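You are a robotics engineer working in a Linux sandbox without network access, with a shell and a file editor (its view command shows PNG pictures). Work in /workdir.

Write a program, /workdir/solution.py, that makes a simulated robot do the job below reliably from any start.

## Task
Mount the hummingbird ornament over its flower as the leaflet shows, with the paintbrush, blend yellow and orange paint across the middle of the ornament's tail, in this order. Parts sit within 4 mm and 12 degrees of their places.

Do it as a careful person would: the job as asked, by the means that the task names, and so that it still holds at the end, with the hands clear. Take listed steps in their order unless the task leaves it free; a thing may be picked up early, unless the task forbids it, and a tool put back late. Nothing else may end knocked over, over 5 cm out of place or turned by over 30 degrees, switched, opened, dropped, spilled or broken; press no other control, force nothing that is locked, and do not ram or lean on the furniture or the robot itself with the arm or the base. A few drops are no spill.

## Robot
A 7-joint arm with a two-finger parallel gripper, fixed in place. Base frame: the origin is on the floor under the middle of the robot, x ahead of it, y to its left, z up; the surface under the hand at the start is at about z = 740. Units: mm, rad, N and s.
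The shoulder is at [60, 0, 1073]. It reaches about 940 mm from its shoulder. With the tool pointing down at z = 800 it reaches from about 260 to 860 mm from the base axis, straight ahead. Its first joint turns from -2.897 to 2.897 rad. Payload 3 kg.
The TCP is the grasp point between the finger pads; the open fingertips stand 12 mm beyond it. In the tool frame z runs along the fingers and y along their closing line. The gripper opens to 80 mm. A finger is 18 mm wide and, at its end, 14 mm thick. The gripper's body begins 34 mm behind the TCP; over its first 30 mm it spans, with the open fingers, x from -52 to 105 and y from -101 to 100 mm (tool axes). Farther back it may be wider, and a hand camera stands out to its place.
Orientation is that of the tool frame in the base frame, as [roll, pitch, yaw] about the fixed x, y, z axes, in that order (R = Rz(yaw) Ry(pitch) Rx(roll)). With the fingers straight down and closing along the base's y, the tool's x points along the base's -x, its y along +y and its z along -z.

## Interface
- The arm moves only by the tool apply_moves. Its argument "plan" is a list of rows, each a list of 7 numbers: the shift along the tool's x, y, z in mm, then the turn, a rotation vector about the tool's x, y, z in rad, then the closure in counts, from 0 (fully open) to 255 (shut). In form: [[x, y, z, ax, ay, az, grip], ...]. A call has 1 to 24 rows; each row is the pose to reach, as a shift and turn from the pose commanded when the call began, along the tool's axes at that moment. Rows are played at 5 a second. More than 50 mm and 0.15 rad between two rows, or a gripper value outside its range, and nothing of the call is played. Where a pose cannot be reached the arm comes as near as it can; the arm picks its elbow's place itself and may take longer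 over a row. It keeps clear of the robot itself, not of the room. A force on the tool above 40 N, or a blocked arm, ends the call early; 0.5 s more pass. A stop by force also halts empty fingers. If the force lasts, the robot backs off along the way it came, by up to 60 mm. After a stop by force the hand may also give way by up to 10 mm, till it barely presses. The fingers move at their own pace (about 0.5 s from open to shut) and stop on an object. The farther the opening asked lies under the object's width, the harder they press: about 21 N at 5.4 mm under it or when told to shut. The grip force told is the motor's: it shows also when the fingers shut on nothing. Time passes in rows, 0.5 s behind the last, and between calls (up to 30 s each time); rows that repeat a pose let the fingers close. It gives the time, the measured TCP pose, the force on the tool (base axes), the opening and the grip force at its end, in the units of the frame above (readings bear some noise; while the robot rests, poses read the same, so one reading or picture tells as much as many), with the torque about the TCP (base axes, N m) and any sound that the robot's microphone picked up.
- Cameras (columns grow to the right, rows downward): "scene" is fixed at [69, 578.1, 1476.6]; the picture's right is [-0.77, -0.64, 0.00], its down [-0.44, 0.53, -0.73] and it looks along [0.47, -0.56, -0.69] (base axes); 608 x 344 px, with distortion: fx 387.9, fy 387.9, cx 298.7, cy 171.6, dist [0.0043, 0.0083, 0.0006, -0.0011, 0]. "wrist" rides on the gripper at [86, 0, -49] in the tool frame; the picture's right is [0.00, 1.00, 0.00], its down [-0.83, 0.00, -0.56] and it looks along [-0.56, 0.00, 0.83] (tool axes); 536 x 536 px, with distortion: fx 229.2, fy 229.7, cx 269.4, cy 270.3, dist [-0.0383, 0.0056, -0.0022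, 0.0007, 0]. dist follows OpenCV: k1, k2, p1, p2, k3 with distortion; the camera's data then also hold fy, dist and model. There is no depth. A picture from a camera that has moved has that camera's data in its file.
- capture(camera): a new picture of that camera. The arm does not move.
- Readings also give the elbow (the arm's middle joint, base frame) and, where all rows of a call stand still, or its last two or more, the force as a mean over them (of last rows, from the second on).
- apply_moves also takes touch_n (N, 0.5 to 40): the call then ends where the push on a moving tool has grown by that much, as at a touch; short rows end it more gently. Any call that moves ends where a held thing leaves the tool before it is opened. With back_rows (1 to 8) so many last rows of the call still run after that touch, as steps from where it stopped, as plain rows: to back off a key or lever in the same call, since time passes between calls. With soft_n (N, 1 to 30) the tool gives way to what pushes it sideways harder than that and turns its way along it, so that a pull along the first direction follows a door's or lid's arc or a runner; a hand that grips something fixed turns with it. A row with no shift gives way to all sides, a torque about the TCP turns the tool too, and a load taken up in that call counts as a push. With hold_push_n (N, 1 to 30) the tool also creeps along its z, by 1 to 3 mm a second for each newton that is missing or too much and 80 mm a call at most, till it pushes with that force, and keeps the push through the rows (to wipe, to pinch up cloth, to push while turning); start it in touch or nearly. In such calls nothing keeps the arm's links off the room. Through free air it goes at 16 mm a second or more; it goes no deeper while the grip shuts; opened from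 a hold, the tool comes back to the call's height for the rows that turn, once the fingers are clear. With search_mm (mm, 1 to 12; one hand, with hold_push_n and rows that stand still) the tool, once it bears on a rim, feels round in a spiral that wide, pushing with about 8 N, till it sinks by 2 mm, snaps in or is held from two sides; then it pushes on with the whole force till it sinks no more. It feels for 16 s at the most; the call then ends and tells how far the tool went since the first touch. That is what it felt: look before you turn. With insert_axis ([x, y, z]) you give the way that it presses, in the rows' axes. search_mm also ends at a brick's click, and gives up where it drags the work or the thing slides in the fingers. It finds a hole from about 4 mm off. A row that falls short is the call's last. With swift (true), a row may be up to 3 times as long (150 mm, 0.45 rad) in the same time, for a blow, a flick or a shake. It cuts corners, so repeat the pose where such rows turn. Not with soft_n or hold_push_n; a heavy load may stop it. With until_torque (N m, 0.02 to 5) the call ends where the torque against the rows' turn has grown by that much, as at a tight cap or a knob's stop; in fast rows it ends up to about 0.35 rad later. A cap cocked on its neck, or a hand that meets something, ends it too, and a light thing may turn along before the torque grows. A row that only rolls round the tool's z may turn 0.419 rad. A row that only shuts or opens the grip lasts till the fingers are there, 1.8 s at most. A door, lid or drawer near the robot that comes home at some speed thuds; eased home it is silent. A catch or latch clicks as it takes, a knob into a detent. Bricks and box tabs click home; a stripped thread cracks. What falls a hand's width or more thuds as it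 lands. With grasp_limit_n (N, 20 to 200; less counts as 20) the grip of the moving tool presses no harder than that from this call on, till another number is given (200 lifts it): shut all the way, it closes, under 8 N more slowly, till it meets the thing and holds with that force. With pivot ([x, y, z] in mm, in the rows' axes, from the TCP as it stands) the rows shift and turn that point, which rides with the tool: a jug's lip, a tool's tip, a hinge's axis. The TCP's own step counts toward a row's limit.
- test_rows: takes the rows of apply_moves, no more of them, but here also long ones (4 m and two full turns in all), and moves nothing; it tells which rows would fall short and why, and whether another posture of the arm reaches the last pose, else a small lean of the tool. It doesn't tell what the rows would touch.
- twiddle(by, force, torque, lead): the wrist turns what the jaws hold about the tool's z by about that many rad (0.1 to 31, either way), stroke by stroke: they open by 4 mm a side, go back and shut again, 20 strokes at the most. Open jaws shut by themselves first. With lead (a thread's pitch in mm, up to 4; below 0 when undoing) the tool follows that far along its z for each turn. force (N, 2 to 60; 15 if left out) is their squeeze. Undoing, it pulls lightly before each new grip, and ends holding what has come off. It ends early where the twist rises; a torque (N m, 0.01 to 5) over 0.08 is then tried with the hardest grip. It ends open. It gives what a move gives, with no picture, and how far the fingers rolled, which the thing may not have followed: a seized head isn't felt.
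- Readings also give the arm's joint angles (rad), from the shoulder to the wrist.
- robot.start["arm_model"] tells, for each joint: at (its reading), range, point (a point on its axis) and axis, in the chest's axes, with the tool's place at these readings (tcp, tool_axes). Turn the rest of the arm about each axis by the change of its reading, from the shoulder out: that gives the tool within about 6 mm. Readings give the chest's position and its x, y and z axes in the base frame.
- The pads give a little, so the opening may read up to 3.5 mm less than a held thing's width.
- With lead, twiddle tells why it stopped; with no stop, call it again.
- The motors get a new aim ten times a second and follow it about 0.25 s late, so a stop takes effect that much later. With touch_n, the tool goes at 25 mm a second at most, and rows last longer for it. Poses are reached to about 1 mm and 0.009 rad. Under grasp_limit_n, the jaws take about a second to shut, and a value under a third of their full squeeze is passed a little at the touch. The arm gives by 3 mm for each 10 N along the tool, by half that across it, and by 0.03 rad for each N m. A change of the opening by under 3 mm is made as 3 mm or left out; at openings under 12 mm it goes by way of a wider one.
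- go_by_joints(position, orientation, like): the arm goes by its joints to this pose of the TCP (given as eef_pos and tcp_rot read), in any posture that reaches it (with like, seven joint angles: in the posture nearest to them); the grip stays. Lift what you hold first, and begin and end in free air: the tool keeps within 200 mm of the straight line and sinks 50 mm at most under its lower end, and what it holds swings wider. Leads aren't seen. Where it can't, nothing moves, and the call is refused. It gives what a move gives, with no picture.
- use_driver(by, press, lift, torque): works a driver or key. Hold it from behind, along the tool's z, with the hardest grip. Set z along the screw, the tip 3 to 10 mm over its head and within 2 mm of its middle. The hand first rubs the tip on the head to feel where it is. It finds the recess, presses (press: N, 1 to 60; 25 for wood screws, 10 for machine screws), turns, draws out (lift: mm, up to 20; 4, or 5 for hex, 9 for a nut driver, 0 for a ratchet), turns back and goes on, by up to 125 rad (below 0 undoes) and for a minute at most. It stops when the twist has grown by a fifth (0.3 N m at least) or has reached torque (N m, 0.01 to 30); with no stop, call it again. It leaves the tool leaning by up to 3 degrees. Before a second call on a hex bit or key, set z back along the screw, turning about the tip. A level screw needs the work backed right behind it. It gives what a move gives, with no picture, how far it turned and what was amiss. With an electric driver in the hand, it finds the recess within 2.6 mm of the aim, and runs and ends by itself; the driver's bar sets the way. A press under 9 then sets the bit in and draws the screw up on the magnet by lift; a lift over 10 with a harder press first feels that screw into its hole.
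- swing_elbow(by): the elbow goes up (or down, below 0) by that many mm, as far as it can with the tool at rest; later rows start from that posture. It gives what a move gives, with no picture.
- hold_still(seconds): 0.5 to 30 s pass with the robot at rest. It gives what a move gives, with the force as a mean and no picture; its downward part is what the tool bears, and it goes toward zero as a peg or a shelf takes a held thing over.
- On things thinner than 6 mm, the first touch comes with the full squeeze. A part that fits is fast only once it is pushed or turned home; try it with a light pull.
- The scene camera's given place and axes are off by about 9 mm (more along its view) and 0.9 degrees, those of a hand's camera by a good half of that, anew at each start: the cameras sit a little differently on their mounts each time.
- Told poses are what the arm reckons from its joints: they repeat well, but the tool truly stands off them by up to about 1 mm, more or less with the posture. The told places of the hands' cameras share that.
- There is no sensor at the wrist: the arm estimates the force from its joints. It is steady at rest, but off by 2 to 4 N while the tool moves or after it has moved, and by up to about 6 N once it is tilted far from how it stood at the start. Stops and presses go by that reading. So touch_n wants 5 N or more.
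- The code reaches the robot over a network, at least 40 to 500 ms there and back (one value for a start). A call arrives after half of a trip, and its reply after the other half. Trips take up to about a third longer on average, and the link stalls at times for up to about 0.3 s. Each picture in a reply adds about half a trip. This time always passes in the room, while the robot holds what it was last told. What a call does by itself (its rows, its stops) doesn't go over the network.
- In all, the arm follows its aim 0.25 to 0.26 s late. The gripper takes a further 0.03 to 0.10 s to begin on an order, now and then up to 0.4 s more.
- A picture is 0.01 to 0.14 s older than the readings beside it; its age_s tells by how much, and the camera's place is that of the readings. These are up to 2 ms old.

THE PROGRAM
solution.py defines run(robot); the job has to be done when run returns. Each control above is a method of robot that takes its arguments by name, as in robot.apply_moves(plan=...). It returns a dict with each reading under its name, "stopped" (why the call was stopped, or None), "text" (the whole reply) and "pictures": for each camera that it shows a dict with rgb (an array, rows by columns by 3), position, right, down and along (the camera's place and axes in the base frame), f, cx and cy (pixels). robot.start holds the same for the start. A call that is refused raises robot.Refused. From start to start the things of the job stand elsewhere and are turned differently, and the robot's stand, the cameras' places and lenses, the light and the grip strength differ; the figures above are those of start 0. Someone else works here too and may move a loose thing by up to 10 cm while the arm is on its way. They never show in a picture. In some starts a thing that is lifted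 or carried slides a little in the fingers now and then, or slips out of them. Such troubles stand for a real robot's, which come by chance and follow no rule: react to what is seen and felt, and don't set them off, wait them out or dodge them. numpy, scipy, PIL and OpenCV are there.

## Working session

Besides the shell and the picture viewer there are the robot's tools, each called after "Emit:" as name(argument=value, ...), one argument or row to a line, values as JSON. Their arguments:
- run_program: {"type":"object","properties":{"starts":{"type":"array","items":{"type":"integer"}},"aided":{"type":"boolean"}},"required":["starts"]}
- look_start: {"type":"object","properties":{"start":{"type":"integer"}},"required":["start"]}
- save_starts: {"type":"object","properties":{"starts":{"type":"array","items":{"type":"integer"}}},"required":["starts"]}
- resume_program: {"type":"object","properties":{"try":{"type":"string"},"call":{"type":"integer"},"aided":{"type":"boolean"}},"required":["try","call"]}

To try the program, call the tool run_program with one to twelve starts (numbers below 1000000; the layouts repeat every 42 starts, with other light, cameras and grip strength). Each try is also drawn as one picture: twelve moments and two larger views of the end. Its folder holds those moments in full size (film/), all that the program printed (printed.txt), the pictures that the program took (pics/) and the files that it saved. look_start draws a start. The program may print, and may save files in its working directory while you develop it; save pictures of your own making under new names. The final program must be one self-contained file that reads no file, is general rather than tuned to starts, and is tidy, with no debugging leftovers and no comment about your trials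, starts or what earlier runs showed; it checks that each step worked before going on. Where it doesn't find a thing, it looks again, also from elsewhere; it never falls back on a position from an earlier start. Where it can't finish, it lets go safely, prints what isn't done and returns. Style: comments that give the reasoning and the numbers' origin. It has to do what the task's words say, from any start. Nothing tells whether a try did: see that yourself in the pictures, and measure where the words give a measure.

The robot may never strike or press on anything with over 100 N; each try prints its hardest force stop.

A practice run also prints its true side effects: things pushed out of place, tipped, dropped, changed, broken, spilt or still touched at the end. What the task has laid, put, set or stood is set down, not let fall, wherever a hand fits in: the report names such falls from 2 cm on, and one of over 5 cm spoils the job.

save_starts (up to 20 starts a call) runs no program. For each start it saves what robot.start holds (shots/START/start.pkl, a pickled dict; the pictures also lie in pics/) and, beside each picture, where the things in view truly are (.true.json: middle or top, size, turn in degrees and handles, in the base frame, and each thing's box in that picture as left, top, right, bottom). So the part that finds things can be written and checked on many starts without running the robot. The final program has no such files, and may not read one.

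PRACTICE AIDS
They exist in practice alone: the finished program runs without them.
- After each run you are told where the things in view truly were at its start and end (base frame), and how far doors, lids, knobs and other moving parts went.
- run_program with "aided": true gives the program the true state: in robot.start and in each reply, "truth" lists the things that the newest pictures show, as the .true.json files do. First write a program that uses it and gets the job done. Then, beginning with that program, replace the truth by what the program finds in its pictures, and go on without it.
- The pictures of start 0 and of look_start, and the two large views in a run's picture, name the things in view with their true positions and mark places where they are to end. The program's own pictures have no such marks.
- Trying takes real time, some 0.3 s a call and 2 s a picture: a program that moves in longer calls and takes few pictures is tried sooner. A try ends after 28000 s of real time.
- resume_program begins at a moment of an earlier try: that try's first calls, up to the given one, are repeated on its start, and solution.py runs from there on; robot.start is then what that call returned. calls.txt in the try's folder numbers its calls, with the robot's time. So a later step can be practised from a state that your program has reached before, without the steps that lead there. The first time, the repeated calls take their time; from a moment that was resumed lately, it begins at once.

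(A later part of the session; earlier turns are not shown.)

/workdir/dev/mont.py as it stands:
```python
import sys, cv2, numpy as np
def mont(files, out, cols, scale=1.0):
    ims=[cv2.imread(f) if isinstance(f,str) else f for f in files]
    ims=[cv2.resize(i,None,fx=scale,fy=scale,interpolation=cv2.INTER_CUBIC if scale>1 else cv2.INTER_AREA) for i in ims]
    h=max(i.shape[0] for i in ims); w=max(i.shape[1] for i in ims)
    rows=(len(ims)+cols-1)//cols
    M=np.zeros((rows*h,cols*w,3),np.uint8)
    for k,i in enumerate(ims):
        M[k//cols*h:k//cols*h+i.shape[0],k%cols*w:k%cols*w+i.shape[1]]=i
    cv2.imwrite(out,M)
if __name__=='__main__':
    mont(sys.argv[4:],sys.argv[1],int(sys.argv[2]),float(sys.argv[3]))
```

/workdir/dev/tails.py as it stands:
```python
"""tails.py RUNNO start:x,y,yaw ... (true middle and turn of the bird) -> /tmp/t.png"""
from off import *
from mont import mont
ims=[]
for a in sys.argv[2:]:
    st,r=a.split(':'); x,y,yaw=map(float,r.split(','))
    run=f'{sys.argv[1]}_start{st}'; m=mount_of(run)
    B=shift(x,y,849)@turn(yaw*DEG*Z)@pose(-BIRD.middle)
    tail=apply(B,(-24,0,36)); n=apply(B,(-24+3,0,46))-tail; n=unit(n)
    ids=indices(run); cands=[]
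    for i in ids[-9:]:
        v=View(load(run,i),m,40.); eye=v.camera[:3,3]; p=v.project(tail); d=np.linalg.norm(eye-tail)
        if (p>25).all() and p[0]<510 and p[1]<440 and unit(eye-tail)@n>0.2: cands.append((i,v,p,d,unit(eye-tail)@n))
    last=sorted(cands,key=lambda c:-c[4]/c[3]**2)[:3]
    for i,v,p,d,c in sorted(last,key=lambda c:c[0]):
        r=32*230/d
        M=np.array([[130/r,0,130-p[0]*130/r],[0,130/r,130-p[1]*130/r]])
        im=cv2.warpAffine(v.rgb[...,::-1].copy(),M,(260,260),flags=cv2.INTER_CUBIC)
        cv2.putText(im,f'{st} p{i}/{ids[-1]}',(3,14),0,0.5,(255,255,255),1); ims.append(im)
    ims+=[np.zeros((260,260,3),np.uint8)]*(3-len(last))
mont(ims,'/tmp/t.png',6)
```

Emit:
run_program(
  starts=[4203,4213,4214,4216,4219,4221,4222,4226],
  aided=true,
)

```text
start 4203: the program ran to its end; ended at 639 s after 288 calls; force stops 0; side effects: none; picture: runs/042_start4203/film.png
truly, at the start (base frame, mm): slate plinth middle [601.0, 53.0, 750.0], turned 98.0 degrees; oak post middle [640.0, 245.0, 789.0], turned -90.0 degrees; flower stem middle [640.0, 195.0, 778.0], turned -90.0 degrees; clay leaf middle [711.0, 202.0, 746.0], turned 91.0 degrees; clay leaf middle [506.0, 54.0, 746.0], turned -91.0 degrees; clay flower middle [355.0, 278.0, 755.0], turned 169.0 degrees; hummingbird ornament middle [531.0, 230.0, 758.0], turned -5.0 degrees; paintbrush middle [599.0, -223.0, 745.0], turned -1.0 degrees; paint dish middle [599.0, -122.0, 745.0], turned -4.0 degrees; drying block middle [640.0, 270.0, 749.0], turned -90.0 degrees
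truly, at the end (base frame, mm): slate plinth middle [601.0, 53.0, 750.0], turned 98.0 degrees; oak post middle [601.0, 19.0, 789.0], turned -172.0 degrees; clay leaf middle [602.0, 106.0, 766.0], turned 98.0 degrees; clay leaf middle [626.0, 88.0, 778.0], turned 8.0 degrees; clay flower middle [606.0, 86.0, 815.0], turned -172.0 degrees; hummingbird ornament middle [598.0, 26.0, 849.0], turned 98.0 degrees; paintbrush middle [599.0, -224.0, 745.0], turned 0.0 degrees; paint dish middle [597.0, -117.0, 745.0], turned -5.0 degrees; leaflet middle [856.0, 15.0, 873.0], turned -86.0 degrees; drying block middle [640.0, 271.0, 749.0], turned -90.0 degrees; brush rest middle [570.0, -280.0, 750.0], turned 0.0 degrees
PUT DOWN lower leaf #89  | PUT DOWN brush #265  | The ornament is mounted and its tail painted. | pictures 103 real 1271 robot 639.0 {'post': 1, 'stem': 2, 'lower leaf': 1, 'upper leaf': 1, 'flower': 1, 'bird': 1, 'yellow': 1, 'orange': 2} FINAL flow 1.8 t0 orna 0.7 t0 l2 2.2 t5

start 4213: the program ran to its end; ended at 702 s after 289 calls; force stops 0; side effects: none; picture: runs/042_start4213/film.png
truly, at the start (base frame, mm): slate plinth middle [496.0, 158.0, 750.0], turned 52.0 degrees; oak post middle [716.0, 258.0, 789.0], turned -100.0 degrees; flower stem middle [707.0, 209.0, 778.0], turned -100.0 degrees; clay leaf middle [527.0, 325.0, 746.0], turned 68.0 degrees; clay leaf middle [634.0, 40.0, 746.0], turned 9.0 degrees; clay flower middle [767.0, 65.0, 755.0], turned -55.0 degrees; hummingbird ornament middle [876.0, 385.0, 758.0], turned 27.0 degrees; paintbrush middle [542.0, -115.0, 745.0], turned -79.0 degrees; brush rest middle [670.0, -230.0, 750.0], turned 0.0 degrees; paint dish middle [707.0, -82.0, 745.0],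 turned -16.0 degrees
truly, at the end (base frame, mm): slate plinth middle [496.0, 158.0, 750.0], turned 52.0 degrees; oak post middle [471.0, 134.0, 789.0], turned -38.0 degrees; clay leaf middle [534.0, 194.0, 766.0], turned 52.0 degrees; clay leaf middle [538.0, 164.0, 778.0], turned -38.0 degrees; clay flower middle [522.0, 177.0, 815.0], turned -128.0 degrees; hummingbird ornament middle [474.0, 141.0, 849.0], turned 53.0 degrees; paintbrush middle [543.0, -116.0, 745.0], turned -79.0 degrees; drying block middle [720.0, 283.0, 749.0], turned -100.0 degrees
PUT DOWN bird #150  | PUT DOWN brush #269  | The ornament is mounted and its tail painted. | pictures 98 real 1320 robot 701.8 {'post': 1, 'stem': 1, 'lower leaf': 1, 'upper leaf': 1, 'flower': 1, 'bird': 1, 'yellow': 1, 'orange': 2} FINAL flow 0.8 t1 orna 0.1 t0 l2 2.1 t5

start 4214: the program ran to its end; ended at 1013 s after 499 calls; force stops 0; side effects: none; picture: runs/042_start4214/film.png
truly, at the start (base frame, mm): slate plinth middle [497.0, 265.0, 750.0], turned 150.0 degrees; oak post middle [681.0, 391.0, 789.0], turned -98.0 degrees; flower stem middle [673.0, 342.0, 778.0], turned -98.0 degrees; clay leaf middle [672.0, 612.0, 746.0], turned 0.0 degrees; clay leaf middle [401.0, 137.0, 746.0], turned -121.0 degrees; clay flower middle [685.0, 208.0, 755.0], turned 106.0 degrees; hummingbird ornament middle [554.0, 481.0, 758.0], turned 11.0 degrees; paintbrush middle [695.0, 43.0, 753.0], turned 75.0 degrees; drying block middle [684.0, 416.0, 749.0], turned -98.0 degrees
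truly, at the end (base frame, mm): slate plinth middle [497.0, 265.0, 750.0], turned 150.0 degrees; oak post middle [524.0, 244.0, 789.0], turned -120.0 degrees; clay leaf middle [457.0, 299.0, 766.0], turned 147.0 degrees; clay leaf middle [486.0, 306.0, 778.0], turned 58.0 degrees; clay flower middle [474.0, 288.0, 815.0], turned -31.0 degrees; hummingbird ornament middle [517.0, 246.0, 849.0], turned 151.0 degrees; paintbrush middle [695.0, 43.0, 753.0], turned 75.0 degrees; paint dish middle [663.0, 46.0, 745.0], turned -9.0 degrees; drying block middle [684.0, 416.0, 749.0], turned -98.0 degrees
Could not mount the flower: the flower does not sit in its place. | PUT DOWN flower #314  | PUT DOWN brush #474  | The ornament is mounted and its tail painted. | pictures 180 real 2043 robot 1012.6 {'post': 2, 'stem': 1, 'lower leaf': 1, 'upper leaf': 1, 'flower': 38, ' stem': 3, 'bird': 3, 'yellow': 1, 'orange': 1} FINAL flow 0.6 t0 orna 0.6 t0 l2 2.7 t5

start 4216: the program ran to its end; ended at 597 s after 264 calls; force stops 0; side effects: none; picture: runs/042_start4216/film.png
truly, at the start (base frame, mm): slate plinth middle [703.0, 71.0, 750.0], turned 71.0 degrees; oak post middle [657.0, 329.0, 789.0], turned -109.0 degrees; flower stem middle [641.0, 281.0, 778.0], turned -109.0 degrees; clay leaf middle [456.0, 196.0, 746.0], turned 106.0 degrees; clay leaf middle [462.0, 62.0, 746.0], turned -102.0 degrees; clay flower middle [581.0, 106.0, 755.0], turned 161.0 degrees; hummingbird ornament middle [616.0, 442.0, 758.0], turned 98.0 degrees; paintbrush middle [703.0, -134.0, 753.0], turned -29.0 degrees; brush rest middle [620.0, -230.0, 750.0], turned 0.0 degrees; paint dish middle [700.0, -110.0, 745.0], turned 5.0 degrees
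truly, at the end (base frame, mm): slate plinth middle [703.0, 71.0, 750.0], turned 71.0 degrees; oak post middle [687.0, 40.0, 789.0], turned -19.0 degrees; clay leaf middle [741.0, 91.0, 778.0], turned -19.0 degrees; clay leaf middle [728.0, 118.0, 766.0], turned 70.0 degrees; clay flower middle [721.0, 98.0, 815.0], turned 71.0 degrees; hummingbird ornament middle [688.0, 48.0, 849.0], turned 71.0 degrees; paintbrush middle [703.0, -133.0, 753.0], turned -29.0 degrees; leaflet middle [913.0, 30.0, 873.0], turned -93.0 degrees; paint dish middle [699.0, -104.0, 745.0], turned 4.0 degrees; drying block middle [664.0, 352.0, 749.0], turned -109.0 degrees; brush rest middle [620.0, -230.0, 750.0], turned 0.0 degrees
PUT DOWN brush #243  | The ornament is mounted and its tail painted. | pictures 97 real 1203 robot 597.1 {'post': 3, 'stem': 1, 'lower leaf': 1, 'upper leaf': 1, 'flower': 1, 'bird': 1, 'yellow': 1, 'orange': 2} FINAL flow 0.5 t1 orna 0.5 t0 l2 2.1 t5

start 4219: the program ran to its end; ended at 636 s after 276 calls; force stops 0; side effects: none; picture: runs/042_start4219/film.png
truly, at the start (base frame, mm): slate plinth middle [597.0, 81.0, 750.0], turned -106.0 degrees; oak post middle [605.0, 301.0, 789.0], turned -86.0 degrees; flower stem middle [609.0, 251.0, 778.0], turned -86.0 degrees; clay leaf middle [397.0, 247.0, 746.0], turned 162.0 degrees; clay leaf middle [474.0, 307.0, 746.0], turned -91.0 degrees; clay flower middle [576.0, 492.0, 755.0], turned 53.0 degrees; hummingbird ornament middle [732.0, 488.0, 758.0], turned -2.0 degrees; paintbrush middle [375.0, 95.0, 745.0], turned -88.0 degrees; drying block middle [603.0, 326.0, 749.0], turned -86.0 degrees
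truly, at the end (base frame, mm): slate plinth middle [597.0, 81.0, 750.0], turned -106.0 degrees; oak post middle [611.0, 113.0, 789.0], turned -106.0 degrees; clay leaf middle [574.0, 33.0, 766.0], turned -107.0 degrees; clay leaf middle [560.0, 59.0, 778.0], turned 164.0 degrees; clay flower middle [579.0, 53.0, 815.0], turned -16.0 degrees; hummingbird ornament middle [612.0, 105.0, 849.0], turned -106.0 degrees; paintbrush middle [377.0, 95.0, 745.0], turned -88.0 degrees; paint dish middle [535.0, -110.0, 745.0], turned -2.0 degrees; leaflet middle [826.0, 150.0, 873.0], turned -95.0 degrees; drying block middle [603.0, 326.0, 749.0], turned -86.0 degrees; brush rest middle [570.0, -230.0, 750.0], turned 0.0 degrees
PUT DOWN brush #256  | The ornament is mounted and its tail painted. | pictures 97 real 1232 robot 635.9 {'post': 4, 'stem': 1, 'lower leaf': 2, 'upper leaf': 1, 'flower': 1, 'bird': 1, 'yellow': 1, 'orange': 1} FINAL flow 1.8 t1 orna 0.8 t0 l2 2.2 t5

start 4221: the program ran to its end; ended at 688 s after 302 calls; force stops 0; side effects: none; picture: runs/042_start4221/film.png
truly, at the start (base frame, mm): slate plinth middle [721.0, 65.0, 750.0], turned 38.0 degrees; oak post middle [758.0, 249.0, 789.0], turned -95.0 degrees; flower stem middle [754.0, 199.0, 778.0], turned -95.0 degrees; clay leaf middle [584.0, 502.0, 746.0], turned -138.0 degrees; clay leaf middle [657.0, 379.0, 746.0], turned -11.0 degrees; clay flower middle [554.0, 132.0, 755.0], turned 38.0 degrees; hummingbird ornament middle [546.0, 261.0, 758.0], turned 164.0 degrees; paintbrush middle [539.0, -206.0, 745.0], turned 40.0 degrees
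truly, at the end (base frame, mm): slate plinth middle [721.0, 65.0, 750.0], turned 38.0 degrees; oak post middle [691.0, 48.0, 789.0], turned 128.0 degrees; clay leaf middle [767.0, 90.0, 766.0], turned 38.0 degrees; clay leaf middle [764.0, 61.0, 778.0], turned -52.0 degrees; clay flower middle [751.0, 76.0, 815.0], turned 128.0 degrees; hummingbird ornament middle [696.0, 54.0, 849.0], turned 38.0 degrees; paintbrush middle [540.0, -205.0, 745.0], turned 39.0 degrees; paint dish middle [697.0, -106.0, 745.0], turned -3.0 degrees; leaflet middle [948.0, 147.0, 873.0], turned -93.0 degrees; drying block middle [760.0, 274.0, 749.0], turned -96.0 degrees; brush rest middle [670.0, -230.0, 750.0], turned 0.0 degrees
PUT DOWN brush #281  | The ornament is mounted and its tail painted. | pictures 102 real 1349 robot 687.4 {'post': 1, 'stem': 2, 'lower leaf': 1, 'upper leaf': 1, 'flower': 1, 'bird': 2, 'yellow': 2, 'orange': 2} FINAL flow 1.9 t1 orna 0.6 t0 l2 2.3 t5

start 4222: the program ran to its end; ended at 683 s after 283 calls; force stops 0; side effects: none; picture: runs/042_start4222/film.png
truly, at the start (base frame, mm): slate plinth middle [635.0, -8.0, 750.0], turned 103.0 degrees; oak post middle [629.0, 213.0, 789.0], turned -77.0 degrees; flower stem middle [640.0, 164.0, 778.0], turned -77.0 degrees; clay leaf middle [578.0, 411.0, 746.0], turned -5.0 degrees; clay leaf middle [521.0, 338.0, 746.0], turned -7.0 degrees; clay flower middle [473.0, 180.0, 755.0], turned -84.0 degrees; hummingbird ornament middle [726.0, 357.0, 758.0], turned 129.0 degrees; paintbrush middle [486.0, -388.0, 745.0], turned 102.0 degrees; paint dish middle [538.0, -199.0, 745.0], turned -21.0 degrees; brush rest middle [570.0, -330.0, 750.0], turned 0.0 degrees
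truly, at the end (base frame, mm): slate plinth middle [635.0, -8.0, 750.0], turned 103.0 degrees; oak post middle [638.0, -42.0, 789.0], turned -77.0 degrees; clay leaf middle [656.0, 29.0, 778.0], turned 12.0 degrees; clay leaf middle [631.0, 45.0, 766.0], turned 102.0 degrees; clay flower middle [635.0, 24.0, 815.0], turned -167.0 degrees; hummingbird ornament middle [634.0, -36.0, 849.0], turned 103.0 degrees; paintbrush middle [487.0, -387.0, 745.0], turned 104.0 degrees; leaflet middle [843.0, -50.0, 873.0], turned -83.0 degrees; paint dish middle [539.0, -192.0, 745.0], turned -22.0 degrees; drying block middle [624.0, 237.0, 749.0], turned -77.0 degrees; brush rest middle [570.0, -330.0, 750.0], turned 0.0 degrees
PUT DOWN bird #149  | PUT DOWN brush #262  | The ornament is mounted and its tail painted. | pictures 98 real 1300 robot 683.0 {'post': 1, 'stem': 1, 'lower leaf': 1, 'upper leaf': 1, 'flower': 1, 'bird': 1, 'yellow': 1, 'orange': 2} FINAL flow 0.8 t0 orna 0.3 t0 l2 1.7 t5

start 4226: the program ran to its end; ended at 978 s after 456 calls; force stops 1, the hardest at 40 N; side effects: none; picture: runs/042_start4226/film.png
truly, at the start (base frame, mm): slate plinth middle [605.0, 147.0, 750.0], turned -85.0 degrees; oak post middle [649.0, 350.0, 789.0], turned -87.0 degrees; flower stem middle [652.0, 300.0, 778.0], turned -87.0 degrees; clay leaf middle [606.0, 546.0, 746.0], turned 25.0 degrees; clay leaf middle [548.0, 363.0, 746.0], turned 134.0 degrees; clay flower middle [422.0, 24.0, 755.0], turned -56.0 degrees; hummingbird ornament middle [486.0, 146.0, 758.0], turned -20.0 degrees; paintbrush middle [388.0, -207.0, 745.0], turned 56.0 degrees; brush rest middle [443.0, -135.0, 750.0], turned 7.0 degrees; paint dish middle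 [585.0, -66.0, 745.0], turned -12.0 degrees
truly, at the end (base frame, mm): slate plinth middle [603.0, 146.0, 750.0], turned -85.0 degrees; oak post middle [605.0, 181.0, 789.0], turned -176.0 degrees; clay leaf middle [576.0, 113.0, 778.0], turned -176.0 degrees; clay leaf middle [599.0, 93.0, 766.0], turned -86.0 degrees; clay flower middle [598.0, 115.0, 815.0], turned -86.0 degrees; hummingbird ornament middle [608.0, 173.0, 849.0], turned -85.0 degrees; paintbrush middle [391.0, -202.0, 746.0], turned 56.0 degrees; leaflet middle [827.0, 125.0, 873.0], turned -99.0 degrees; paint dish middle [583.0, -58.0, 745.0], turned -13.0 degrees; drying block middle [648.0, 375.0, 749.0], turned -87.0 degrees; brush rest middle [443.0, -135.0, 750.0], turned 7.0 degrees
PUT DOWN stem #151  | Could not mount the stem: the stem does not find its seat. | PUT DOWN stem #174  | Could not mount the stem: the stem is not as it should be in the fingers. | Could not mount the stem: the arm was stopped on its way. | PUT DOWN brush #435  | The ornament is mounted and its tail painted. | pictures 156 real 2000 robot 978.4 {'post': 1, 'stem': 27, 'lower leaf': 1, 'upper leaf': 1, 'flower': 3, 'bird': 1, 'yellow': 2, 'orange': 1} FINAL flow 0.6 t0 orna 0.6 t0 l2 2.4 t5
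```

```bash
cd /workdir; ls runs | tail -10; grep -n "" runs/042_start4226/trace.txt | sed -n 1,175p | cut -c1-200
```

```text
041_start4224
041_start4227
042_start4203
042_start4213
042_start4214
042_start4216
042_start4219
042_start4221
042_start4222
042_start4226
1:  overview p 0
2:bearings 14 cam [-1.98, -4.49, 3.25] [-0.3, -0.7, -0.2] missing []
3:found post p15 [649.0, 350.0, 789.0] tilt 0 truth d[-0.3, 0.1, 0.0] yaw-87.0 tilt0 z[744.0, 834.0]
4:  take post #32 at [0.0, 0.0, 68.0] z [0.0, 0.0, -1.0] y [0.0, -1.0, 0.0]
5:    #38 1 {'grasp_limit_n': 25.0} -> z812.2 gap13.9 F[-0.6, -3.0, 2.8] 
6:  insert post #39 [(0.0, 0)]
7:    grip p18 q0.95 [-0.2, -0.0] -0.1 truth d[0.3, 0.3, -0.5] yaw-174.0 tilt0 z[805.0, 895.0]
8:    grip p19 q0.96 [-0.0, -0.0] -0.1 truth d[-0.1, 0.2, -0.5] yaw-175.0 tilt1 z[778.0, 868.0]
9:    grip p20 q0.95 [0.2, 0.0] 0.2 truth d[0.2, -0.1, -0.1] yaw-175.0 tilt0 z[771.0, 861.0]
10:    try #46 [0.0, 0.0, 0.0] IN
11:    home at 0.2 F1.9
12:    sight post p21 0.97 [0.31, -0.36, 0.56] [-0.1, -0.2, -0.4] truth d[-0.8, -0.2, 0.2] yaw-175.0 tilt0 z[744.0, 834.0]
13:      off 0.6 0.5
14:found stem p23 [651.0, 300.0, 778.0] tilt 0 truth d[-0.9, -0.1, 0.0] yaw-87.0 tilt0 z[744.0, 812.0]
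15:  take stem #54 at [0.0, 0.0, 46.0] z [-0.34, 0.0, -0.94] y [0.0, -1.0, 0.0]
16:    #60 1 {'grasp_limit_n': 25.0} -> z788.8 gap7.9 F[0.9, -0.7, 2.5] 
17:  insert stem #61 [(0.1, 0)]
18:    grip p26 q0.99 [0.3, -1.7] 7.6 truth d[-0.3, 3.0, 1.0] yaw-85.0 tilt2 z[806.0, 874.0]
19:    grip p27 q0.97 [0.1, -0.0] 0.1 truth d[-0.3, 3.9, 2.2] yaw-85.0 tilt10 z[775.0, 843.0]
20:    grip p28 q0.98 [0.1, -0.0] 0.0 truth d[-0.7, 3.0, 1.8] yaw-85.0 tilt10 z[769.0, 837.0]
21:    try #70 [0.0, 0.0, 0.0] rim 0.5
22:    grip p29 q0.98 [0.0, 0.0] 0.0 truth d[-1.3, 2.7, 1.6] yaw-85.0 tilt9 z[762.0, 830.0]
23:    grip p30 q0.98 [0.0, -0.0] 0.0 truth d[-0.6, 2.9, 1.4] yaw-85.0 tilt9 z[771.0, 839.0]
24:    try #75 [0.1, -1.4, 0.8] rim 0.7
25:    grip p31 q0.99 [0.0, 0.0] 0.0 truth d[-0.4, 3.0, 1.6] yaw-85.0 tilt10 z[762.0, 830.0]
26:    try #78 [0.1, -0.6, 0.8] rim 0.5
27:    grip p32 q0.97 [0.0, -0.0] 0.1 truth d[-0.9, 3.2, 1.2] yaw-85.0 tilt10 z[761.0, 830.0]
28:    try #81 [0.2, -2.2, 0.8] rim -4.9
29:    grip p33 q0.98 [0.1, -0.0] -0.0 truth d[-0.9, 2.9, 1.7] yaw-85.0 tilt10 z[761.0, 829.0]
30:    try #84 [-0.7, -1.5, 0.8] rim -0.8
31:    grip p34 q0.99 [0.1, -0.0] 0.0 truth d[-0.4, 3.2, 2.0] yaw-85.0 tilt9 z[761.0, 830.0]
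32:    try #87 [0.9, -1.3, 0.8] rim 1.2
33:    grip p35 q0.99 [-0.1, 0.0] -0.2 truth d[-0.6, 3.2, 1.8] yaw-85.0 tilt10 z[762.0, 830.0]
34:    grip p36 q0.98 [-0.1, 0.0] -0.1 truth d[-0.8, 3.1, 1.9] yaw-85.0 tilt10 z[771.0, 839.0]
35:    grip p37 q0.98 [-0.0, 0.0] 0.0 truth d[-0.5, 2.6, 1.7] yaw-85.0 tilt9 z[770.0, 838.0]
36:    try #94 [-0.7, -0.7, 0.8] rim 5.3
37:    grip p38 q0.98 [-0.0, -0.0] 0.0 truth d[-0.2, 3.5, 1.7] yaw-85.0 tilt9 z[766.0, 834.0]
38:    try #97 [0.9, -0.5, 0.8] rim 0.8
39:    grip p39 q0.96 [0.1, -0.0] 0.1 truth d[-0.9, 3.4, 1.8] yaw-85.0 tilt9 z[762.0, 830.0]
40:    try #100 [-0.6, -2.3, 0.8] rim -4.8
41:    grip p40 q0.99 [0.1, -0.0] 0.1 truth d[-0.8, 2.7, 2.1] yaw-85.0 tilt10 z[761.0, 830.0]
42:    try #103 [1.0, -2.1, 0.8] rim 0.6
43:    grip p41 q0.98 [-0.1, 0.0] -0.0 truth d[-1.1, 2.9, 1.5] yaw-85.0 tilt9 z[762.0, 830.0]
44:    try #106 [-0.0, 0.2, 0.8] rim 0.9
45:    grip p42 q0.98 [0.0, -0.0] 0.0 truth d[-0.7, 2.7, 1.5] yaw-85.0 tilt9 z[762.0, 830.0]
46:    try #109 [0.3, -3.0, 0.8] rim 0.2
47:    grip p43 q0.97 [0.1, -0.0] 0.1 truth d[-1.0, 3.0, 1.1] yaw-85.0 tilt10 z[762.0, 830.0]
48:    try #112 [-0.8, 0.1, 0.8] rim 0.8
49:    grip p44 q0.99 [-0.1, 0.0] -0.1 truth d[-1.1, 3.0, 1.5] yaw-85.0 tilt9 z[762.0, 830.0]
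50:    try #115 [0.8, 0.3, 0.8] rim 0.7
51:    grip p45 q1.00 [-0.2, 0.0] -0.2 truth d[-0.6, 3.4, 1.5] yaw-85.0 tilt10 z[762.0, 830.0]
52:    grip p46 q0.97 [0.1, -0.0] 0.1 truth d[-0.6, 3.6, 1.6] yaw-85.0 tilt10 z[771.0, 839.0]
53:    grip p47 q0.98 [-0.0, -0.0] -0.0 truth d[-0.7, 2.9, 1.5] yaw-85.0 tilt10 z[770.0, 838.0]
54:    try #122 [-0.5, -3.3, 0.9] rim -3.1
55:    grip p48 q0.97 [-0.0, 0.0] -0.1 truth d[-0.9, 3.7, 1.4] yaw-85.0 tilt9 z[762.0, 830.0]
56:    try #125 [1.1, -3.2, 0.9] rim 0.8
57:    grip p49 q0.98 [-0.0, 0.0] -0.0 truth d[-0.8, 2.6, 1.6] yaw-85.0 tilt9 z[762.0, 830.0]
58:    try #128 [-1.5, -1.8, 0.9] rim 1.5
59:    grip p50 q0.98 [-0.0, -0.0] 0.0 truth d[-0.9, 3.0, 1.4] yaw-85.0 tilt10 z[763.0, 831.0]
60:    try #131 [1.7, -1.5, 0.9] rim 1.4
61:    grip p51 q0.97 [-0.0, 0.0] -0.1 truth d[-0.9, 3.1, 1.7] yaw-85.0 tilt9 z[763.0, 831.0]
62:    try #134 [-1.5, -1.0, 0.9] rim 1.5
63:    grip p52 q0.99 [0.1, -0.0] 0.0 truth d[-1.1, 3.1, 1.0] yaw-85.0 tilt9 z[762.0, 831.0]
64:    try #137 [1.7, -0.7, 0.9] rim 0.7
65:    grip p53 q0.98 [-0.1, 0.0] -0.1 truth d[-0.3, 3.5, 2.0] yaw-85.0 tilt9 z[762.0, 831.0]
66:    try #140 [-1.4, -2.6, 0.9] rim 1.0
67:    grip p54 q0.97 [0.1, -0.0] 0.1 truth d[-0.6, 3.1, 1.1] yaw-85.0 tilt9 z[761.0, 830.0]
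68:    try #143 [1.8, -2.3, 0.9] rim 0.4
69:    grip p55 q0.99 [-0.0, 0.0] -0.1 truth d[-0.2, 2.9, 1.9] yaw-85.0 tilt9 z[761.0, 830.0]
70:    try #146 [0.3, -4.1, 0.9] rim -4.6
71:    grip p56 q0.99 [-0.5, 0.3] -0.6 truth d[-0.5, 3.6, 2.1] yaw-85.0 tilt11 z[761.0, 830.0]
72:    try #149 [-0.9, 0.7, 0.9] rim 0.6
73:    grip p57 q0.99 [-0.3, 0.1] -0.4 truth d[-0.9, 3.6, 1.5] yaw-85.0 tilt10 z[762.0, 830.0]
74:  PUT DOWN stem #151 [375.0, 400.0, 740.0] [0.0, 0.0, 0.0]
75:    grip p58 q1.00 [-0.0, 0.1] -0.1 truth d[-4.5, -0.1, 1.1] yaw0.0 tilt10 z[769.0, 838.0]
76:    #155 18 {'touch_n': 5.5} -> z785.2 gap7.9 F[-0.1, -1.2, 3.2] stopped in row 16: TOUCH; 
77:Could not mount the stem: the stem does not find its seat.
78:found stem p60 [412.0, 401.0, 744.0] tilt 90 truth d[-0.4, 0.1, -0.1] yaw-180.0 tilt90 z[740.0, 748.0]
79:  take stem #163 at [12.2, 0.0, 17.6] z [-0.94, 0.0, 0.34] y [0.0, -1.0, 0.0]
80:    #169 1 {'grasp_limit_n': 25.0} -> z755.8 gap7.3 F[-2.0, 0.4, 4.8] 
81:  insert stem #170 [(0.8, 0)]
82:  PUT DOWN stem #174 [409.0, 400.0, 743.85] [-0.0, -90.0, -0.0]
83:    grip p64 q0.99 [-0.4, -0.5] 0.0 truth d[-0.6, -0.0, 0.4] yaw87.0 tilt90 z[771.0, 779.0]
84:Could not mount the stem: the stem is not as it should be in the fingers.
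85:found stem p66 [376.0, 400.0, 744.0] tilt 90 truth d[0.2, 0.2, 0.3] yaw-93.0 tilt90 z[740.0, 748.0]
86:  take stem #186 at [12.2, 0.0, 17.6] z [-0.94, 0.0, 0.34] y [0.0, -1.0, 0.0]
87:    #192 1 {'grasp_limit_n': 25.0} -> z756.1 gap7.3 F[-2.1, 0.8, 2.7] 
88:  insert stem #193 [(0.8, 0)]
89:    #194 24 {} -> z896.9 gap0.0 F[-1.8, 0.7, 0.2] stopped in row 17: the held thing left the tool; 
90:Could not mount the stem: the arm was stopped on its way.
91:found stem p70 [430.0, 370.0, 744.0] tilt 90 truth d[-1.1, 0.6, -0.1] yaw112.0 tilt90 z[740.0, 748.0]
92:  take stem #199 at [12.2, 0.0, 50.4] z [-0.94, 0.0, -0.34] y [0.0, 1.0, 0.0]
93:    #205 1 {'grasp_limit_n': 25.0} -> z756.6 gap7.3 F[-3.7, 0.1, 7.0] 
94:  insert stem #206 [(0.8, 0)]
95:    grip p73 q0.98 [-0.1, -0.2] 0.4 truth d[-0.8, -0.7, 0.5] yaw-174.0 tilt0 z[804.0, 872.0]
96:    PLINTH 0.8055068078668685 [1.26, -1.22, 0.0] [0.0, 0.0, -0.2]
97:    grip p74 q1.00 [-0.0, -0.0] -0.1 truth d[-0.4, -0.3, 0.6] yaw-175.0 tilt1 z[776.0, 844.0]
98:    grip p75 q1.00 [0.0, 0.0] 0.0 truth d[-0.2, -0.5, 0.3] yaw-175.0 tilt1 z[771.0, 839.0]
99:    try #216 [0.0, 0.0, 0.0] rim 0.3
100:    grip p76 q1.00 [0.0, -0.1] 0.1 truth d[-0.2, -0.7, 0.7] yaw-175.0 tilt0 z[762.0, 830.0]
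101:    grip p77 q1.00 [0.1, -0.0] -0.1 truth d[-0.2, -0.7, 1.0] yaw-175.0 tilt0 z[771.0, 839.0]
102:    try #221 [0.0, -0.1, 0.7] rim 1.2
103:    grip p78 q1.00 [-0.0, -0.0] 0.0 truth d[-0.0, -0.6, 1.1] yaw-175.0 tilt1 z[762.0, 830.0]
104:    try #223 [-0.0, 0.7, 0.7] IN
105:    home at 1.8 F3.0
106:    sight stem p79 0.99 [0.02, -0.63, 1.01] [-0.4, 0.8, -0.2] truth d[-0.5, -0.9, 0.7] yaw-175.0 tilt0 z[744.0, 812.0]
107:      off 1.2 0.9
108:found lower leaf p81 [549.0, 363.0, 746.0] tilt 0 truth d[1.3, -0.4, 0.5] yaw134.0 tilt0 z[740.0, 753.0]
109:  take lower leaf #232 at [0.0, 0.0, 13.5] z [0.0, 0.0, -1.0] y [0.0, -1.0, 0.0]
110:    #239 1 {'grasp_limit_n': 25.0} -> z753.1 gap15.8 F[0.9, 0.4, 5.4] 
111:  insert lower leaf #240 [(np.float64(0.8), 9)]
112:    grip p84 q0.93 [-1.1, 0.5] 0.7 truth d[-0.7, 1.5, -0.2] yaw-85.0 tilt1 z[857.0, 871.0]
113:    sight stem p84 0.99 [-0.01, 0.05, 0.0] [0.1, -0.1, 0.6] 
114:    grip p85 q0.96 [-0.3, 0.2] -0.3 truth d[-0.5, 2.4, -0.4] yaw-85.0 tilt1 z[828.0, 842.0]
115:    sight stem p85 0.04 [-0.01, 0.05, -0.0] [0.1, -0.1, 0.6] 
116:    grip p86 q0.96 [-0.1, 0.1] -0.2 truth d[-1.1, 2.9, -0.5] yaw-86.0 tilt1 z[823.0, 837.0]
117:    sight stem p86 0.04 [-0.01, 0.05, -0.0] [0.1, -0.1, 0.6] 
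118:    try #248 [0.0, 0.0, 0.0] IN
119:    home at 9.8 F3.9
120:    sight lower leaf p87 1.02 [0.13, -0.71, -1.73] [1.2, 0.8, 1.0] truth d[-0.9, 2.2, -1.9] yaw-84.0 tilt0 z[760.0, 773.0]
121:      off 2.1 1.8
122:found upper leaf p89 [605.0, 546.0, 746.0] tilt 0 truth d[-1.4, 0.1, 0.5] yaw25.0 tilt0 z[740.0, 753.0]
123:  take upper leaf #256 at [0.0, 1.6, 18.4] z [0.0, -0.17, -0.98] y [-1.0, 0.0, 0.0]
124:    #262 1 {'grasp_limit_n': 25.0} -> z757.6 gap15.8 F[1.6, -0.8, 2.9] stopped in row 1: the force on the tool passed its limit at 40 N (the readings are from after the stop); 
125:  insert upper leaf #263 [(0.1, 0)]
126:    grip p92 q0.95 [-1.4, 2.2] 0.1 truth d[0.4, -1.6, -0.5] yaw-175.0 tilt0 z[855.0, 868.0]
127:    PLINTH 1.027473903966597 [1.6, -0.07, 0.0] [0.0, 0.0, 0.0]
128:    sight stem p92 1.04 [0.04, 0.02, 0.0] [0.1, 0.7, -0.3] 
129:    grip p93 q0.95 [-0.0, -0.0] 0.2 truth d[0.5, -1.7, -1.1] yaw-176.0 tilt0 z[830.0, 843.0]
130:    sight stem p93 0.92 [0.06, -0.18, 0.0] [-0.3, 1.0, 1.1] 
131:    grip p94 q0.95 [0.0, 0.0] 0.1 truth d[1.0, -1.4, -0.6] yaw-176.0 tilt1 z[824.0, 838.0]
132:    sight stem p94 0.93 [0.1, -0.19, -0.0] [-0.3, 1.1, 1.2] 
133:    try #271 [0.0, 0.0, 0.0] IN
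134:    home at -0.1 F1.8
135:    sight upper leaf p95 0.82 [0.77, 0.11, -1.06] [-0.6, 5.2, -0.4] truth d[-0.1, -1.6, -1.7] yaw-176.0 tilt7 z[768.0, 788.0]
136:      off 2.9 5.2
137:    sight upper leaf p96 0.77 [0.01, -0.73, -0.65] [-0.9, 3.4, -1.1] truth d[1.1, -0.9, -0.7] yaw-176.0 tilt7 z[768.0, 788.0]
138:      off 1.8 3.7
139:found flower p98 [422.0, 25.0, 755.0] tilt 0 truth d[-0.0, 1.0, 0.4] yaw-56.0 tilt0 z[740.0, 770.0]
140:  take flower #282 at [0.0, 0.0, 27.0] z [-0.13, -0.32, -0.94] y [0.92, -0.38, 0.0]
141:    #288 1 {'grasp_limit_n': 25.0} -> z766.7 gap41.2 F[-0.2, -1.2, 3.5] 
142:  insert flower #289 [(0.1, 0), (0.1, 0)]
143:    grip p101 q0.88 [2.4, -2.8] 3.2 truth d[1.4, -1.3, 2.5] yaw-86.0 tilt1 z[857.0, 888.0]
144:    PLINTH 0.9083526682134571 [-1.49, -0.83, 0.0] [0.0, 0.0, 0.1]
145:    sight stem p101 0.85 [0.06, -0.24, 0.0] [2.9, 0.1, -0.2] 
146:    grip p102 q0.88 [0.1, -0.0] 0.0 truth d[1.7, -1.0, 2.0] yaw-86.0 tilt3 z[826.0, 859.0]
147:    sight stem p102 0.88 [0.09, -0.36, 0.0] [3.7, -0.6, -0.5] 
148:    grip p103 q0.88 [-0.0, 0.0] -0.0 truth d[2.5, -0.8, 2.7] yaw-86.0 tilt4 z[820.0, 853.0]
149:    sight stem p103 0.84 [-0.1, -0.33, 0.0] [4.4, -0.7, 0.6] 
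150:    try #297 [0.0, 0.0, 0.0] rim 1.9
151:    grip p104 q0.90 [-0.1, 0.2] 0.1 truth d[1.6, -1.8, 1.5] yaw-86.0 tilt2 z[814.0, 846.0]
152:    grip p105 q0.89 [-0.1, 0.1] 0.0 truth d[1.5, -1.5, 2.2] yaw-86.0 tilt2 z[823.0, 856.0]
153:    sight stem p105 0.88 [-0.04, -0.23, 0.0] [3.3, 0.2, 1.2] 
154:    grip p106 q0.92 [-0.1, 0.1] 0.0 truth d[0.2, -2.0, 1.8] yaw-130.0 tilt3 z[821.0, 853.0]
155:    sight stem p106 0.91 [-0.07, -0.14, 0.0] [3.1, -1.3, 0.1] 
156:    grip p107 q0.92 [-0.0, 0.0] 0.0 truth d[0.3, -2.2, 1.7] yaw-131.0 tilt3 z[820.0, 853.0]
157:    sight stem p107 0.89 [-0.13, -0.07, 0.0] [3.1, -1.1, 0.5] 
158:    try #306 [0.0, 0.0, 0.0] rim 1.6
159:    grip p108 q0.91 [0.0, 0.0] 0.0 truth d[0.2, -2.1, 1.5] yaw-131.0 tilt3 z[813.0, 846.0]
160:    grip p109 q0.92 [-0.0, 0.0] 0.0 truth d[0.6, -1.6, 1.9] yaw-131.0 tilt3 z[823.0, 855.0]
161:    sight stem p109 0.96 [-0.1, -0.08, 0.0] [2.7, -1.2, -0.2] 
162:    grip p110 q0.90 [-0.0, 0.0] -0.0 truth d[1.1, -1.2, 1.6] yaw-86.0 tilt3 z[821.0, 853.0]
163:    sight stem p110 0.85 [-0.1, -0.31, 0.0] [3.7, -0.0, 0.2] 
164:    grip p111 q0.87 [-0.0, -0.0] -0.0 truth d[1.1, -1.0, 1.9] yaw-86.0 tilt3 z[821.0, 854.0]
165:    sight stem p111 0.88 [-0.11, -0.16, 0.0] [3.2, 0.1, 0.8] 
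166:    try #314 [3.2, -1.1, 1.8] IN
167:    home at 1.6 F2.6
168:    straightened [-0.5, 3.7, -0.1]
169:    sight flower p112 0.80 [-0.57, -0.27, 0.46] [0.1, 0.1, -0.4] truth d[-1.7, -0.2, 0.5] yaw-86.0 tilt0 z[800.0, 830.0]
170:      off 0.5 0.4
171:found bird p114 [486.0, 146.0, 758.0] tilt 50 truth d[0.4, -0.1, -0.0] yaw-20.0 tilt51 z[685.0, 830.0]
172:  take bird #325 at [4.0, -23.0, 48.5] z [0.34, 0.71, -0.62] y [0.0, 0.66, 0.75]
173:    #331 1 {'grasp_limit_n': 25.0} -> z785.6 gap3.3 F[0.3, -0.5, 1.8] 
174:  insert bird #332 [(0.6, 0)]
175:    grip p117 q0.86 [-0.4, 0.7] 0.8 truth d[-0.4, -2.3, 0.2] yaw-85.0 tilt2 z[876.0, 947.0]
```

```bash
cd /workdir; awk '/found flower/{f=1} f' runs/042_start4214/trace.txt | grep -v "sight stem" | cut -c1-150 | awk 'NR<28 || (NR>95 && NR<135)'; cat src/55_held.py | sed -n 95,166p
```

```text
found flower p50 [686.0, 208.0, 755.0] tilt 0 truth d[0.6, 0.2, 0.4] yaw106.0 tilt0 z[740.0, 770.0]
  take flower #131 at [0.0, 0.0, 27.0] z [-0.07, -0.16, -0.98] y [-0.92, 0.38, 0.0]
    #137 1 {'grasp_limit_n': 25.0} -> z767.0 gap41.3 F[1.2, -1.8, -2.1] 
  insert flower #138 [(0.0, 0), (0.0, 0)]
    grip p53 q0.89 [-0.2, -0.1] -0.1 truth d[1.3, 0.6, 0.1] yaw150.0 tilt0 z[857.0, 887.0]
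    grip p54 q0.92 [0.1, 0.1] -0.5 truth d[0.5, 0.7, 1.0] yaw150.0 tilt0 z[828.0, 858.0]
    grip p55 q0.92 [-0.3, 0.0] 0.6 truth d[0.6, 0.5, 0.6] yaw150.0 tilt1 z[823.0, 853.0]
    try #146 [0.0, 0.0, 0.0] rim 0.1
    grip p56 q0.93 [0.0, -0.1] -0.2 truth d[0.6, 0.9, 0.9] yaw150.0 tilt0 z[814.0, 844.0]
    grip p57 q0.93 [-0.1, 0.0] -0.1 truth d[0.6, 1.1, 0.2] yaw150.0 tilt0 z[824.0, 854.0]
    grip p58 q0.91 [-0.1, 0.1] -0.1 truth d[1.6, 0.6, 0.4] yaw105.0 tilt0 z[824.0, 854.0]
    grip p59 q0.91 [0.0, 0.1] -0.2 truth d[1.1, -0.2, 0.2] yaw105.0 tilt0 z[824.0, 854.0]
    try #155 [0.0, 0.0, 0.0] rim 0.1
    grip p60 q0.92 [-0.2, 0.0] 0.1 truth d[1.6, 0.6, 0.7] yaw105.0 tilt0 z[814.0, 845.0]
    grip p61 q0.90 [-0.1, 0.0] 0.0 truth d[2.0, 0.5, 0.5] yaw105.0 tilt0 z[823.0, 853.0]
    grip p62 q0.89 [0.2, -0.1] -0.1 truth d[0.8, 0.1, 0.3] yaw150.0 tilt0 z[824.0, 854.0]
    grip p63 q0.90 [0.2, -0.1] -0.1 truth d[0.8, 0.1, 0.7] yaw150.0 tilt0 z[824.0, 854.0]
    try #164 [-0.3, -0.2, 0.5] rim 0.4
    grip p64 q0.93 [0.0, -0.0] 0.1 truth d[0.5, -0.1, 0.9] yaw150.0 tilt1 z[814.0, 845.0]
    try #167 [0.3, 0.2, 0.5] rim 0.0
    grip p65 q0.91 [0.1, -0.0] -0.1 truth d[0.7, 0.1, 0.5] yaw150.0 tilt0 z[814.0, 844.0]
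    try #170 [-0.9, -0.7, 0.5] rim 0.2
    grip p66 q0.94 [0.0, -0.1] 0.2 truth d[1.0, -0.3, 0.7] yaw150.0 tilt0 z[814.0, 844.0]
    try #173 [-0.8, 0.4, 0.5] rim 0.2
    grip p67 q0.93 [0.0, -0.0] 0.0 truth d[0.8, 0.9, 0.9] yaw150.0 tilt0 z[814.0, 844.0]
    try #176 [0.2, -0.9, 0.5] rim 0.6
    grip p68 q0.91 [-0.0, 0.0] -0.1 truth d[0.6, -0.1, 1.0] yaw150.0 tilt0 z[814.0, 844.0]
    try #286 [1.6, 1.2, 0.5] rim 0.2
    grip p108 q0.92 [-0.1, 0.0] -0.0 truth d[1.0, 0.3, 0.4] yaw150.0 tilt0 z[814.0, 844.0]
    try #288 [-2.2, -1.7, 0.5] IN
    home at 0.4 F-1.6
    straightened [-0.2, -3.8, 0.2]
    sight flower p109 0.44 [0.18, -0.13, 1.34] [-0.7, 0.7, 1.4] truth d[64.9, 80.3, 61.8] yaw112.0 tilt180 z[740.0, 770.0]
    PLINTH 0.8676269185360095 [-1.02, -1.15, 0.0] [0.0, 0.0, -0.6]
    sight flower p110 0.33 [0.49, 0.12, -0.68] [-0.4, 1.5, 1.7] truth d[66.1, 81.1, 59.8] yaw112.0 tilt180 z[740.0, 770.0]
    sight flower p111 0.30 [-0.02, -0.23, -0.58] [-0.4, 1.2, 1.8] truth d[65.9, 81.3, 59.9] yaw112.0 tilt180 z[740.0, 770.0]
    sight flower p112 0.28 [0.66, 0.25, -0.33] [1.1, 1.1, -1.4] truth d[66.5, 81.8, 60.1] yaw112.0 tilt180 z[740.0, 770.0]
    sight flower p113 0.24 [0.53, -0.55, -3.1] [1.1, 0.4, -2.2] truth d[66.6, 81.6, 57.4] yaw112.0 tilt180 z[740.0, 770.0]
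Could not mount the flower: the flower does not sit in its place.
found flower p115 [408.0, 207.0, 755.0] tilt 180 truth d[-0.1, -0.3, 0.4] yaw112.0 tilt180 z[740.0, 770.0]
  take flower #307 at [-0.8, 1.9, 0.4] z [0.13, -0.32, 0.94] y [-0.92, -0.38, 0.0]
    #313 1 {'grasp_limit_n': 25.0} -> z770.6 gap21.6 F[1.9, -0.9, -1.8] 
  PUT DOWN flower #314 [310.01, 451.34, 767.63] [62.6, 85.7, 44.1]
    grip p118 q0.91 [-1.0, -0.3] 1.2 truth d[1.1, -0.3, 0.2] yaw88.0 tilt102 z[765.0, 823.0]
    #318 18 {'touch_n': 5.5} -> z770.9 gap21.4 F[1.6, -1.1, -1.5] stopped in row 18: TOUCH; 
found flower p120 [316.0, 443.0, 754.0] tilt 67 truth d[0.4, 0.0, 0.4] yaw92.0 tilt67 z[728.0, 780.0]
  take flower #324 at [-4.0, 4.0, 8.1] z [0.66, -0.66, -0.34] y [-0.71, -0.71, 0.0]
    #331 1 {'grasp_limit_n': 25.0} -> z757.0 gap21.6 F[2.1, -2.9, -1.3] 
  insert flower #332 [(0.8, 0), (0.8, 0)]
    grip p123 q0.90 [-0.8, -0.2] 0.3 truth d[1.2, 0.8, 0.2] yaw-30.0 tilt0 z[857.0, 887.0]
      off 1.8 2.4
    grip p127 q0.86 [-0.1, 0.1] 0.2 truth d[0.3, 0.4, 0.6] yaw-30.0 tilt0 z[829.0, 859.0]
    grip p128 q0.87 [-0.1, 0.1] 0.2 truth d[0.5, 0.8, 0.2] yaw-30.0 tilt1 z[825.0, 855.0]
    #347 18 {'touch_n': 6} -> z820.0 gap21.6 F[-0.3, 0.9, -0.8] stopped in row 12: TOUCH; 
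    try #348 [0.0, 0.0, 0.0] rim -1.3
    grip p129 q0.87 [-0.0, 0.2] -0.0 truth d[0.6, -0.1, 0.3] yaw-30.0 tilt1 z[815.0, 846.0]
    grip p130 q0.86 [-0.0, 0.0] -0.0 truth d[0.7, -0.1, 0.0] yaw-30.0 tilt1 z[823.0, 855.0]
    grip p131 q0.91 [0.1, 0.0] 0.1 truth d[0.8, 0.2, 0.5] yaw14.0 tilt2 z[825.0, 856.0]
    grip p132 q0.90 [0.0, -0.0] 0.1 truth d[0.7, 0.1, 0.3] yaw14.0 tilt2 z[823.0, 855.0]
    #356 18 {'touch_n': 6} -> z820.1 gap21.6 F[0.3, -2.0, -2.1] stopped in row 12: TOUCH; 
    try #357 [0.0, 0.0, 0.0] rim -1.1
    grip p133 q0.93 [0.1, 0.0] 0.1 truth d[0.5, -0.4, 0.5] yaw15.0 tilt1 z[815.0, 846.0]
    grip p134 q0.87 [-0.1, 0.0] -0.0 truth d[0.4, -0.4, 0.6] yaw15.0 tilt1 z[824.0, 855.0]
    grip p135 q0.85 [-0.2, 0.0] -0.1 truth d[0.5, 0.3, 0.2] yaw-30.0 tilt2 z[823.0, 855.0]
    try #363 [0.0, 0.0, 0.0] IN
    #364 6 {'touch_n': 7} -> z808.8 gap21.6 F[1.1, 0.3, -1.0] stopped in row 6: TOUCH; 

class HeldRod(HeldPart):
    """Post and stem may slide far along their length, and only their ends tell by how much."""

    least_quality = 0.7

    def __init__(self, view, shape, grip, behind):
        super().__init__(view, shape, grip, behind)
        self.pads = frame(self.pads[:3, 3], self.before[:3, 2], view.tool[:3, 1])
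        self.slid = SLID * (0.8, 1, 3, 1, 1, 1)

    def slides(self, T):
        return grid(np.arange(-4, 4.1, 2), 0, np.arange(-27, 27.1, 0.6))

    def misses(self, T, shifts):
        """The side that faces the camera has to show the rod's colour from end to end, without a step.
        An end's own face may not, since at a grazing angle it mirrors the room. That colour beyond
        an end only counts if it is not also beside it, as with wooden furniture."""
        view, (half, _, length) = self.view, self.shape.corners.max(0)
        T = frame(T[:3, 3], T[:3, 2], view.tool[:3, 1])
        eye = apply(inverse(T), view.camera[:3, 3])
        front, across = math.copysign(half, eye[0]), np.linspace(-0.5, 0.5, 3) * half

        def seen(image, points):
            pixels = view.project(apply(T, points) + np.reshape(shifts, (-1, 1, 3)))
            return sample(image, pixels), sample(view.unhidden(), pixels)

        def share(image, x, heights):
            return np.multiply(*seen(image, grid(x, across, heights))).mean(-1)

        def step(points, way):
            (a, shown), (b, _) = seen(view.image, points + way), seen(view.image, points - way)
            return np.mean(np.log1p(np.linalg.norm(a - b, axis=-1) / 5) * shown, axis=-1)

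        miss = 15 * share(1 - self.hue, front, np.linspace(5, length - 5, 16))
        miss -= 3 * sum(step(grid(front, y, np.linspace(5, length - 5, 12)), 0.6 * Y) for y in (-half, half))
        for end, out in [(0, -1), (length, 1)]:
            facing = out * unit(eye - end * Z)[2]
            outer = -front if facing > 0 else front     # the edge on the silhouette
            within, beyond = end - out * np.linspace(0.8, 4, 4), end + out * np.linspace(0.8, 4, 4)
            beside = seen(self.hue, grid(outer, (-half - 2, half + 2), beyond))[0].mean(-1)
            miss += 12 * share(1 - self.hue, front, within)
            miss += 12 * share(self.only_own, outer, beyond) * (1 - 0.8 * beside)
            miss += 12 * above(facing, 0.4, 0.05) * share(1 - self.own, np.linspace(-0.7, 0.7, 4) * half, end)
            miss -= sum(2 * step(grid(x, across, end), 0.6 * Z) for x in (front, outer))
            colours, shown = seen(view.image, grid(front, 0, end - out * np.arange(2.5, 17, 1.2)))
            steps = np.linalg.norm(np.diff(colours, axis=1), axis=-1) * shown[:, 1:] * shown[:, :-1]
            miss += 3.5 * np.log1p(steps.max(1) / 5)
        return miss


class HeldBrush(HeldPart):
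    support_weight = 50.0   # a pivot towards the camera shows mainly in the handle's width

    def misses(self, T, shifts):
        """The brush runs straight up the picture, so only what changes along it tells its pose:
        its colours, and the steps at both ends of ferrule and bristles."""
        view = self.view

        def seen(image, points):
            return sample(image, view.project(apply(T, points) + np.reshape(shifts, (-1, 1, 3))))

        def share(colour, low, high, z):
            return seen(colour_map(view, colour), grid(np.linspace(low, high, 8), 0, z)).mean(-1)

        miss = (12 * (2 - share("blue", 33, 39.5, 4.2) - share("warm", 41, 47, 4.2))
                + 6 * (share("warm", 90, 96, 0) - share("warm", 83, 89, 0))
                + 6 * (share("blue", -104, -92, 0) - share("blue", -86, -74, 0)))
        for mark in self.shape.marks:
            step = (seen(view.image, mark + 0.6 * X) - seen(view.image, mark - 0.6 * X)).mean(1)
            miss -= 3 * np.log1p(np.linalg.norm(step, axis=-1) / 5)
        return miss
```

```bash
cd /workdir/dev; python tails.py 042 4203:598,26,98 4213:474,141,53 4214:517,246,151 4216:688,48,71 4219:612,105,-106 4221:696,54,38 4222:634,-36,103 4226:608,173,-85; ls -la /tmp/t.png; ls -la --time-style=full-iso ../runs/042_start4226/film.png ../runs/042_start4216/film.png
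```

```text
-rw-r--r-- 1 agent agent 1971635 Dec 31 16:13 /tmp/t.png
-rw-r--r-- 1 agent agent 1354670 1970-01-01 00:00:00.000000000 +0000 ../runs/042_start4216/film.png
-rw-r--r-- 1 agent agent 1347679 1970-01-01 00:00:00.000000000 +0000 ../runs/042_start4226/film.png
```

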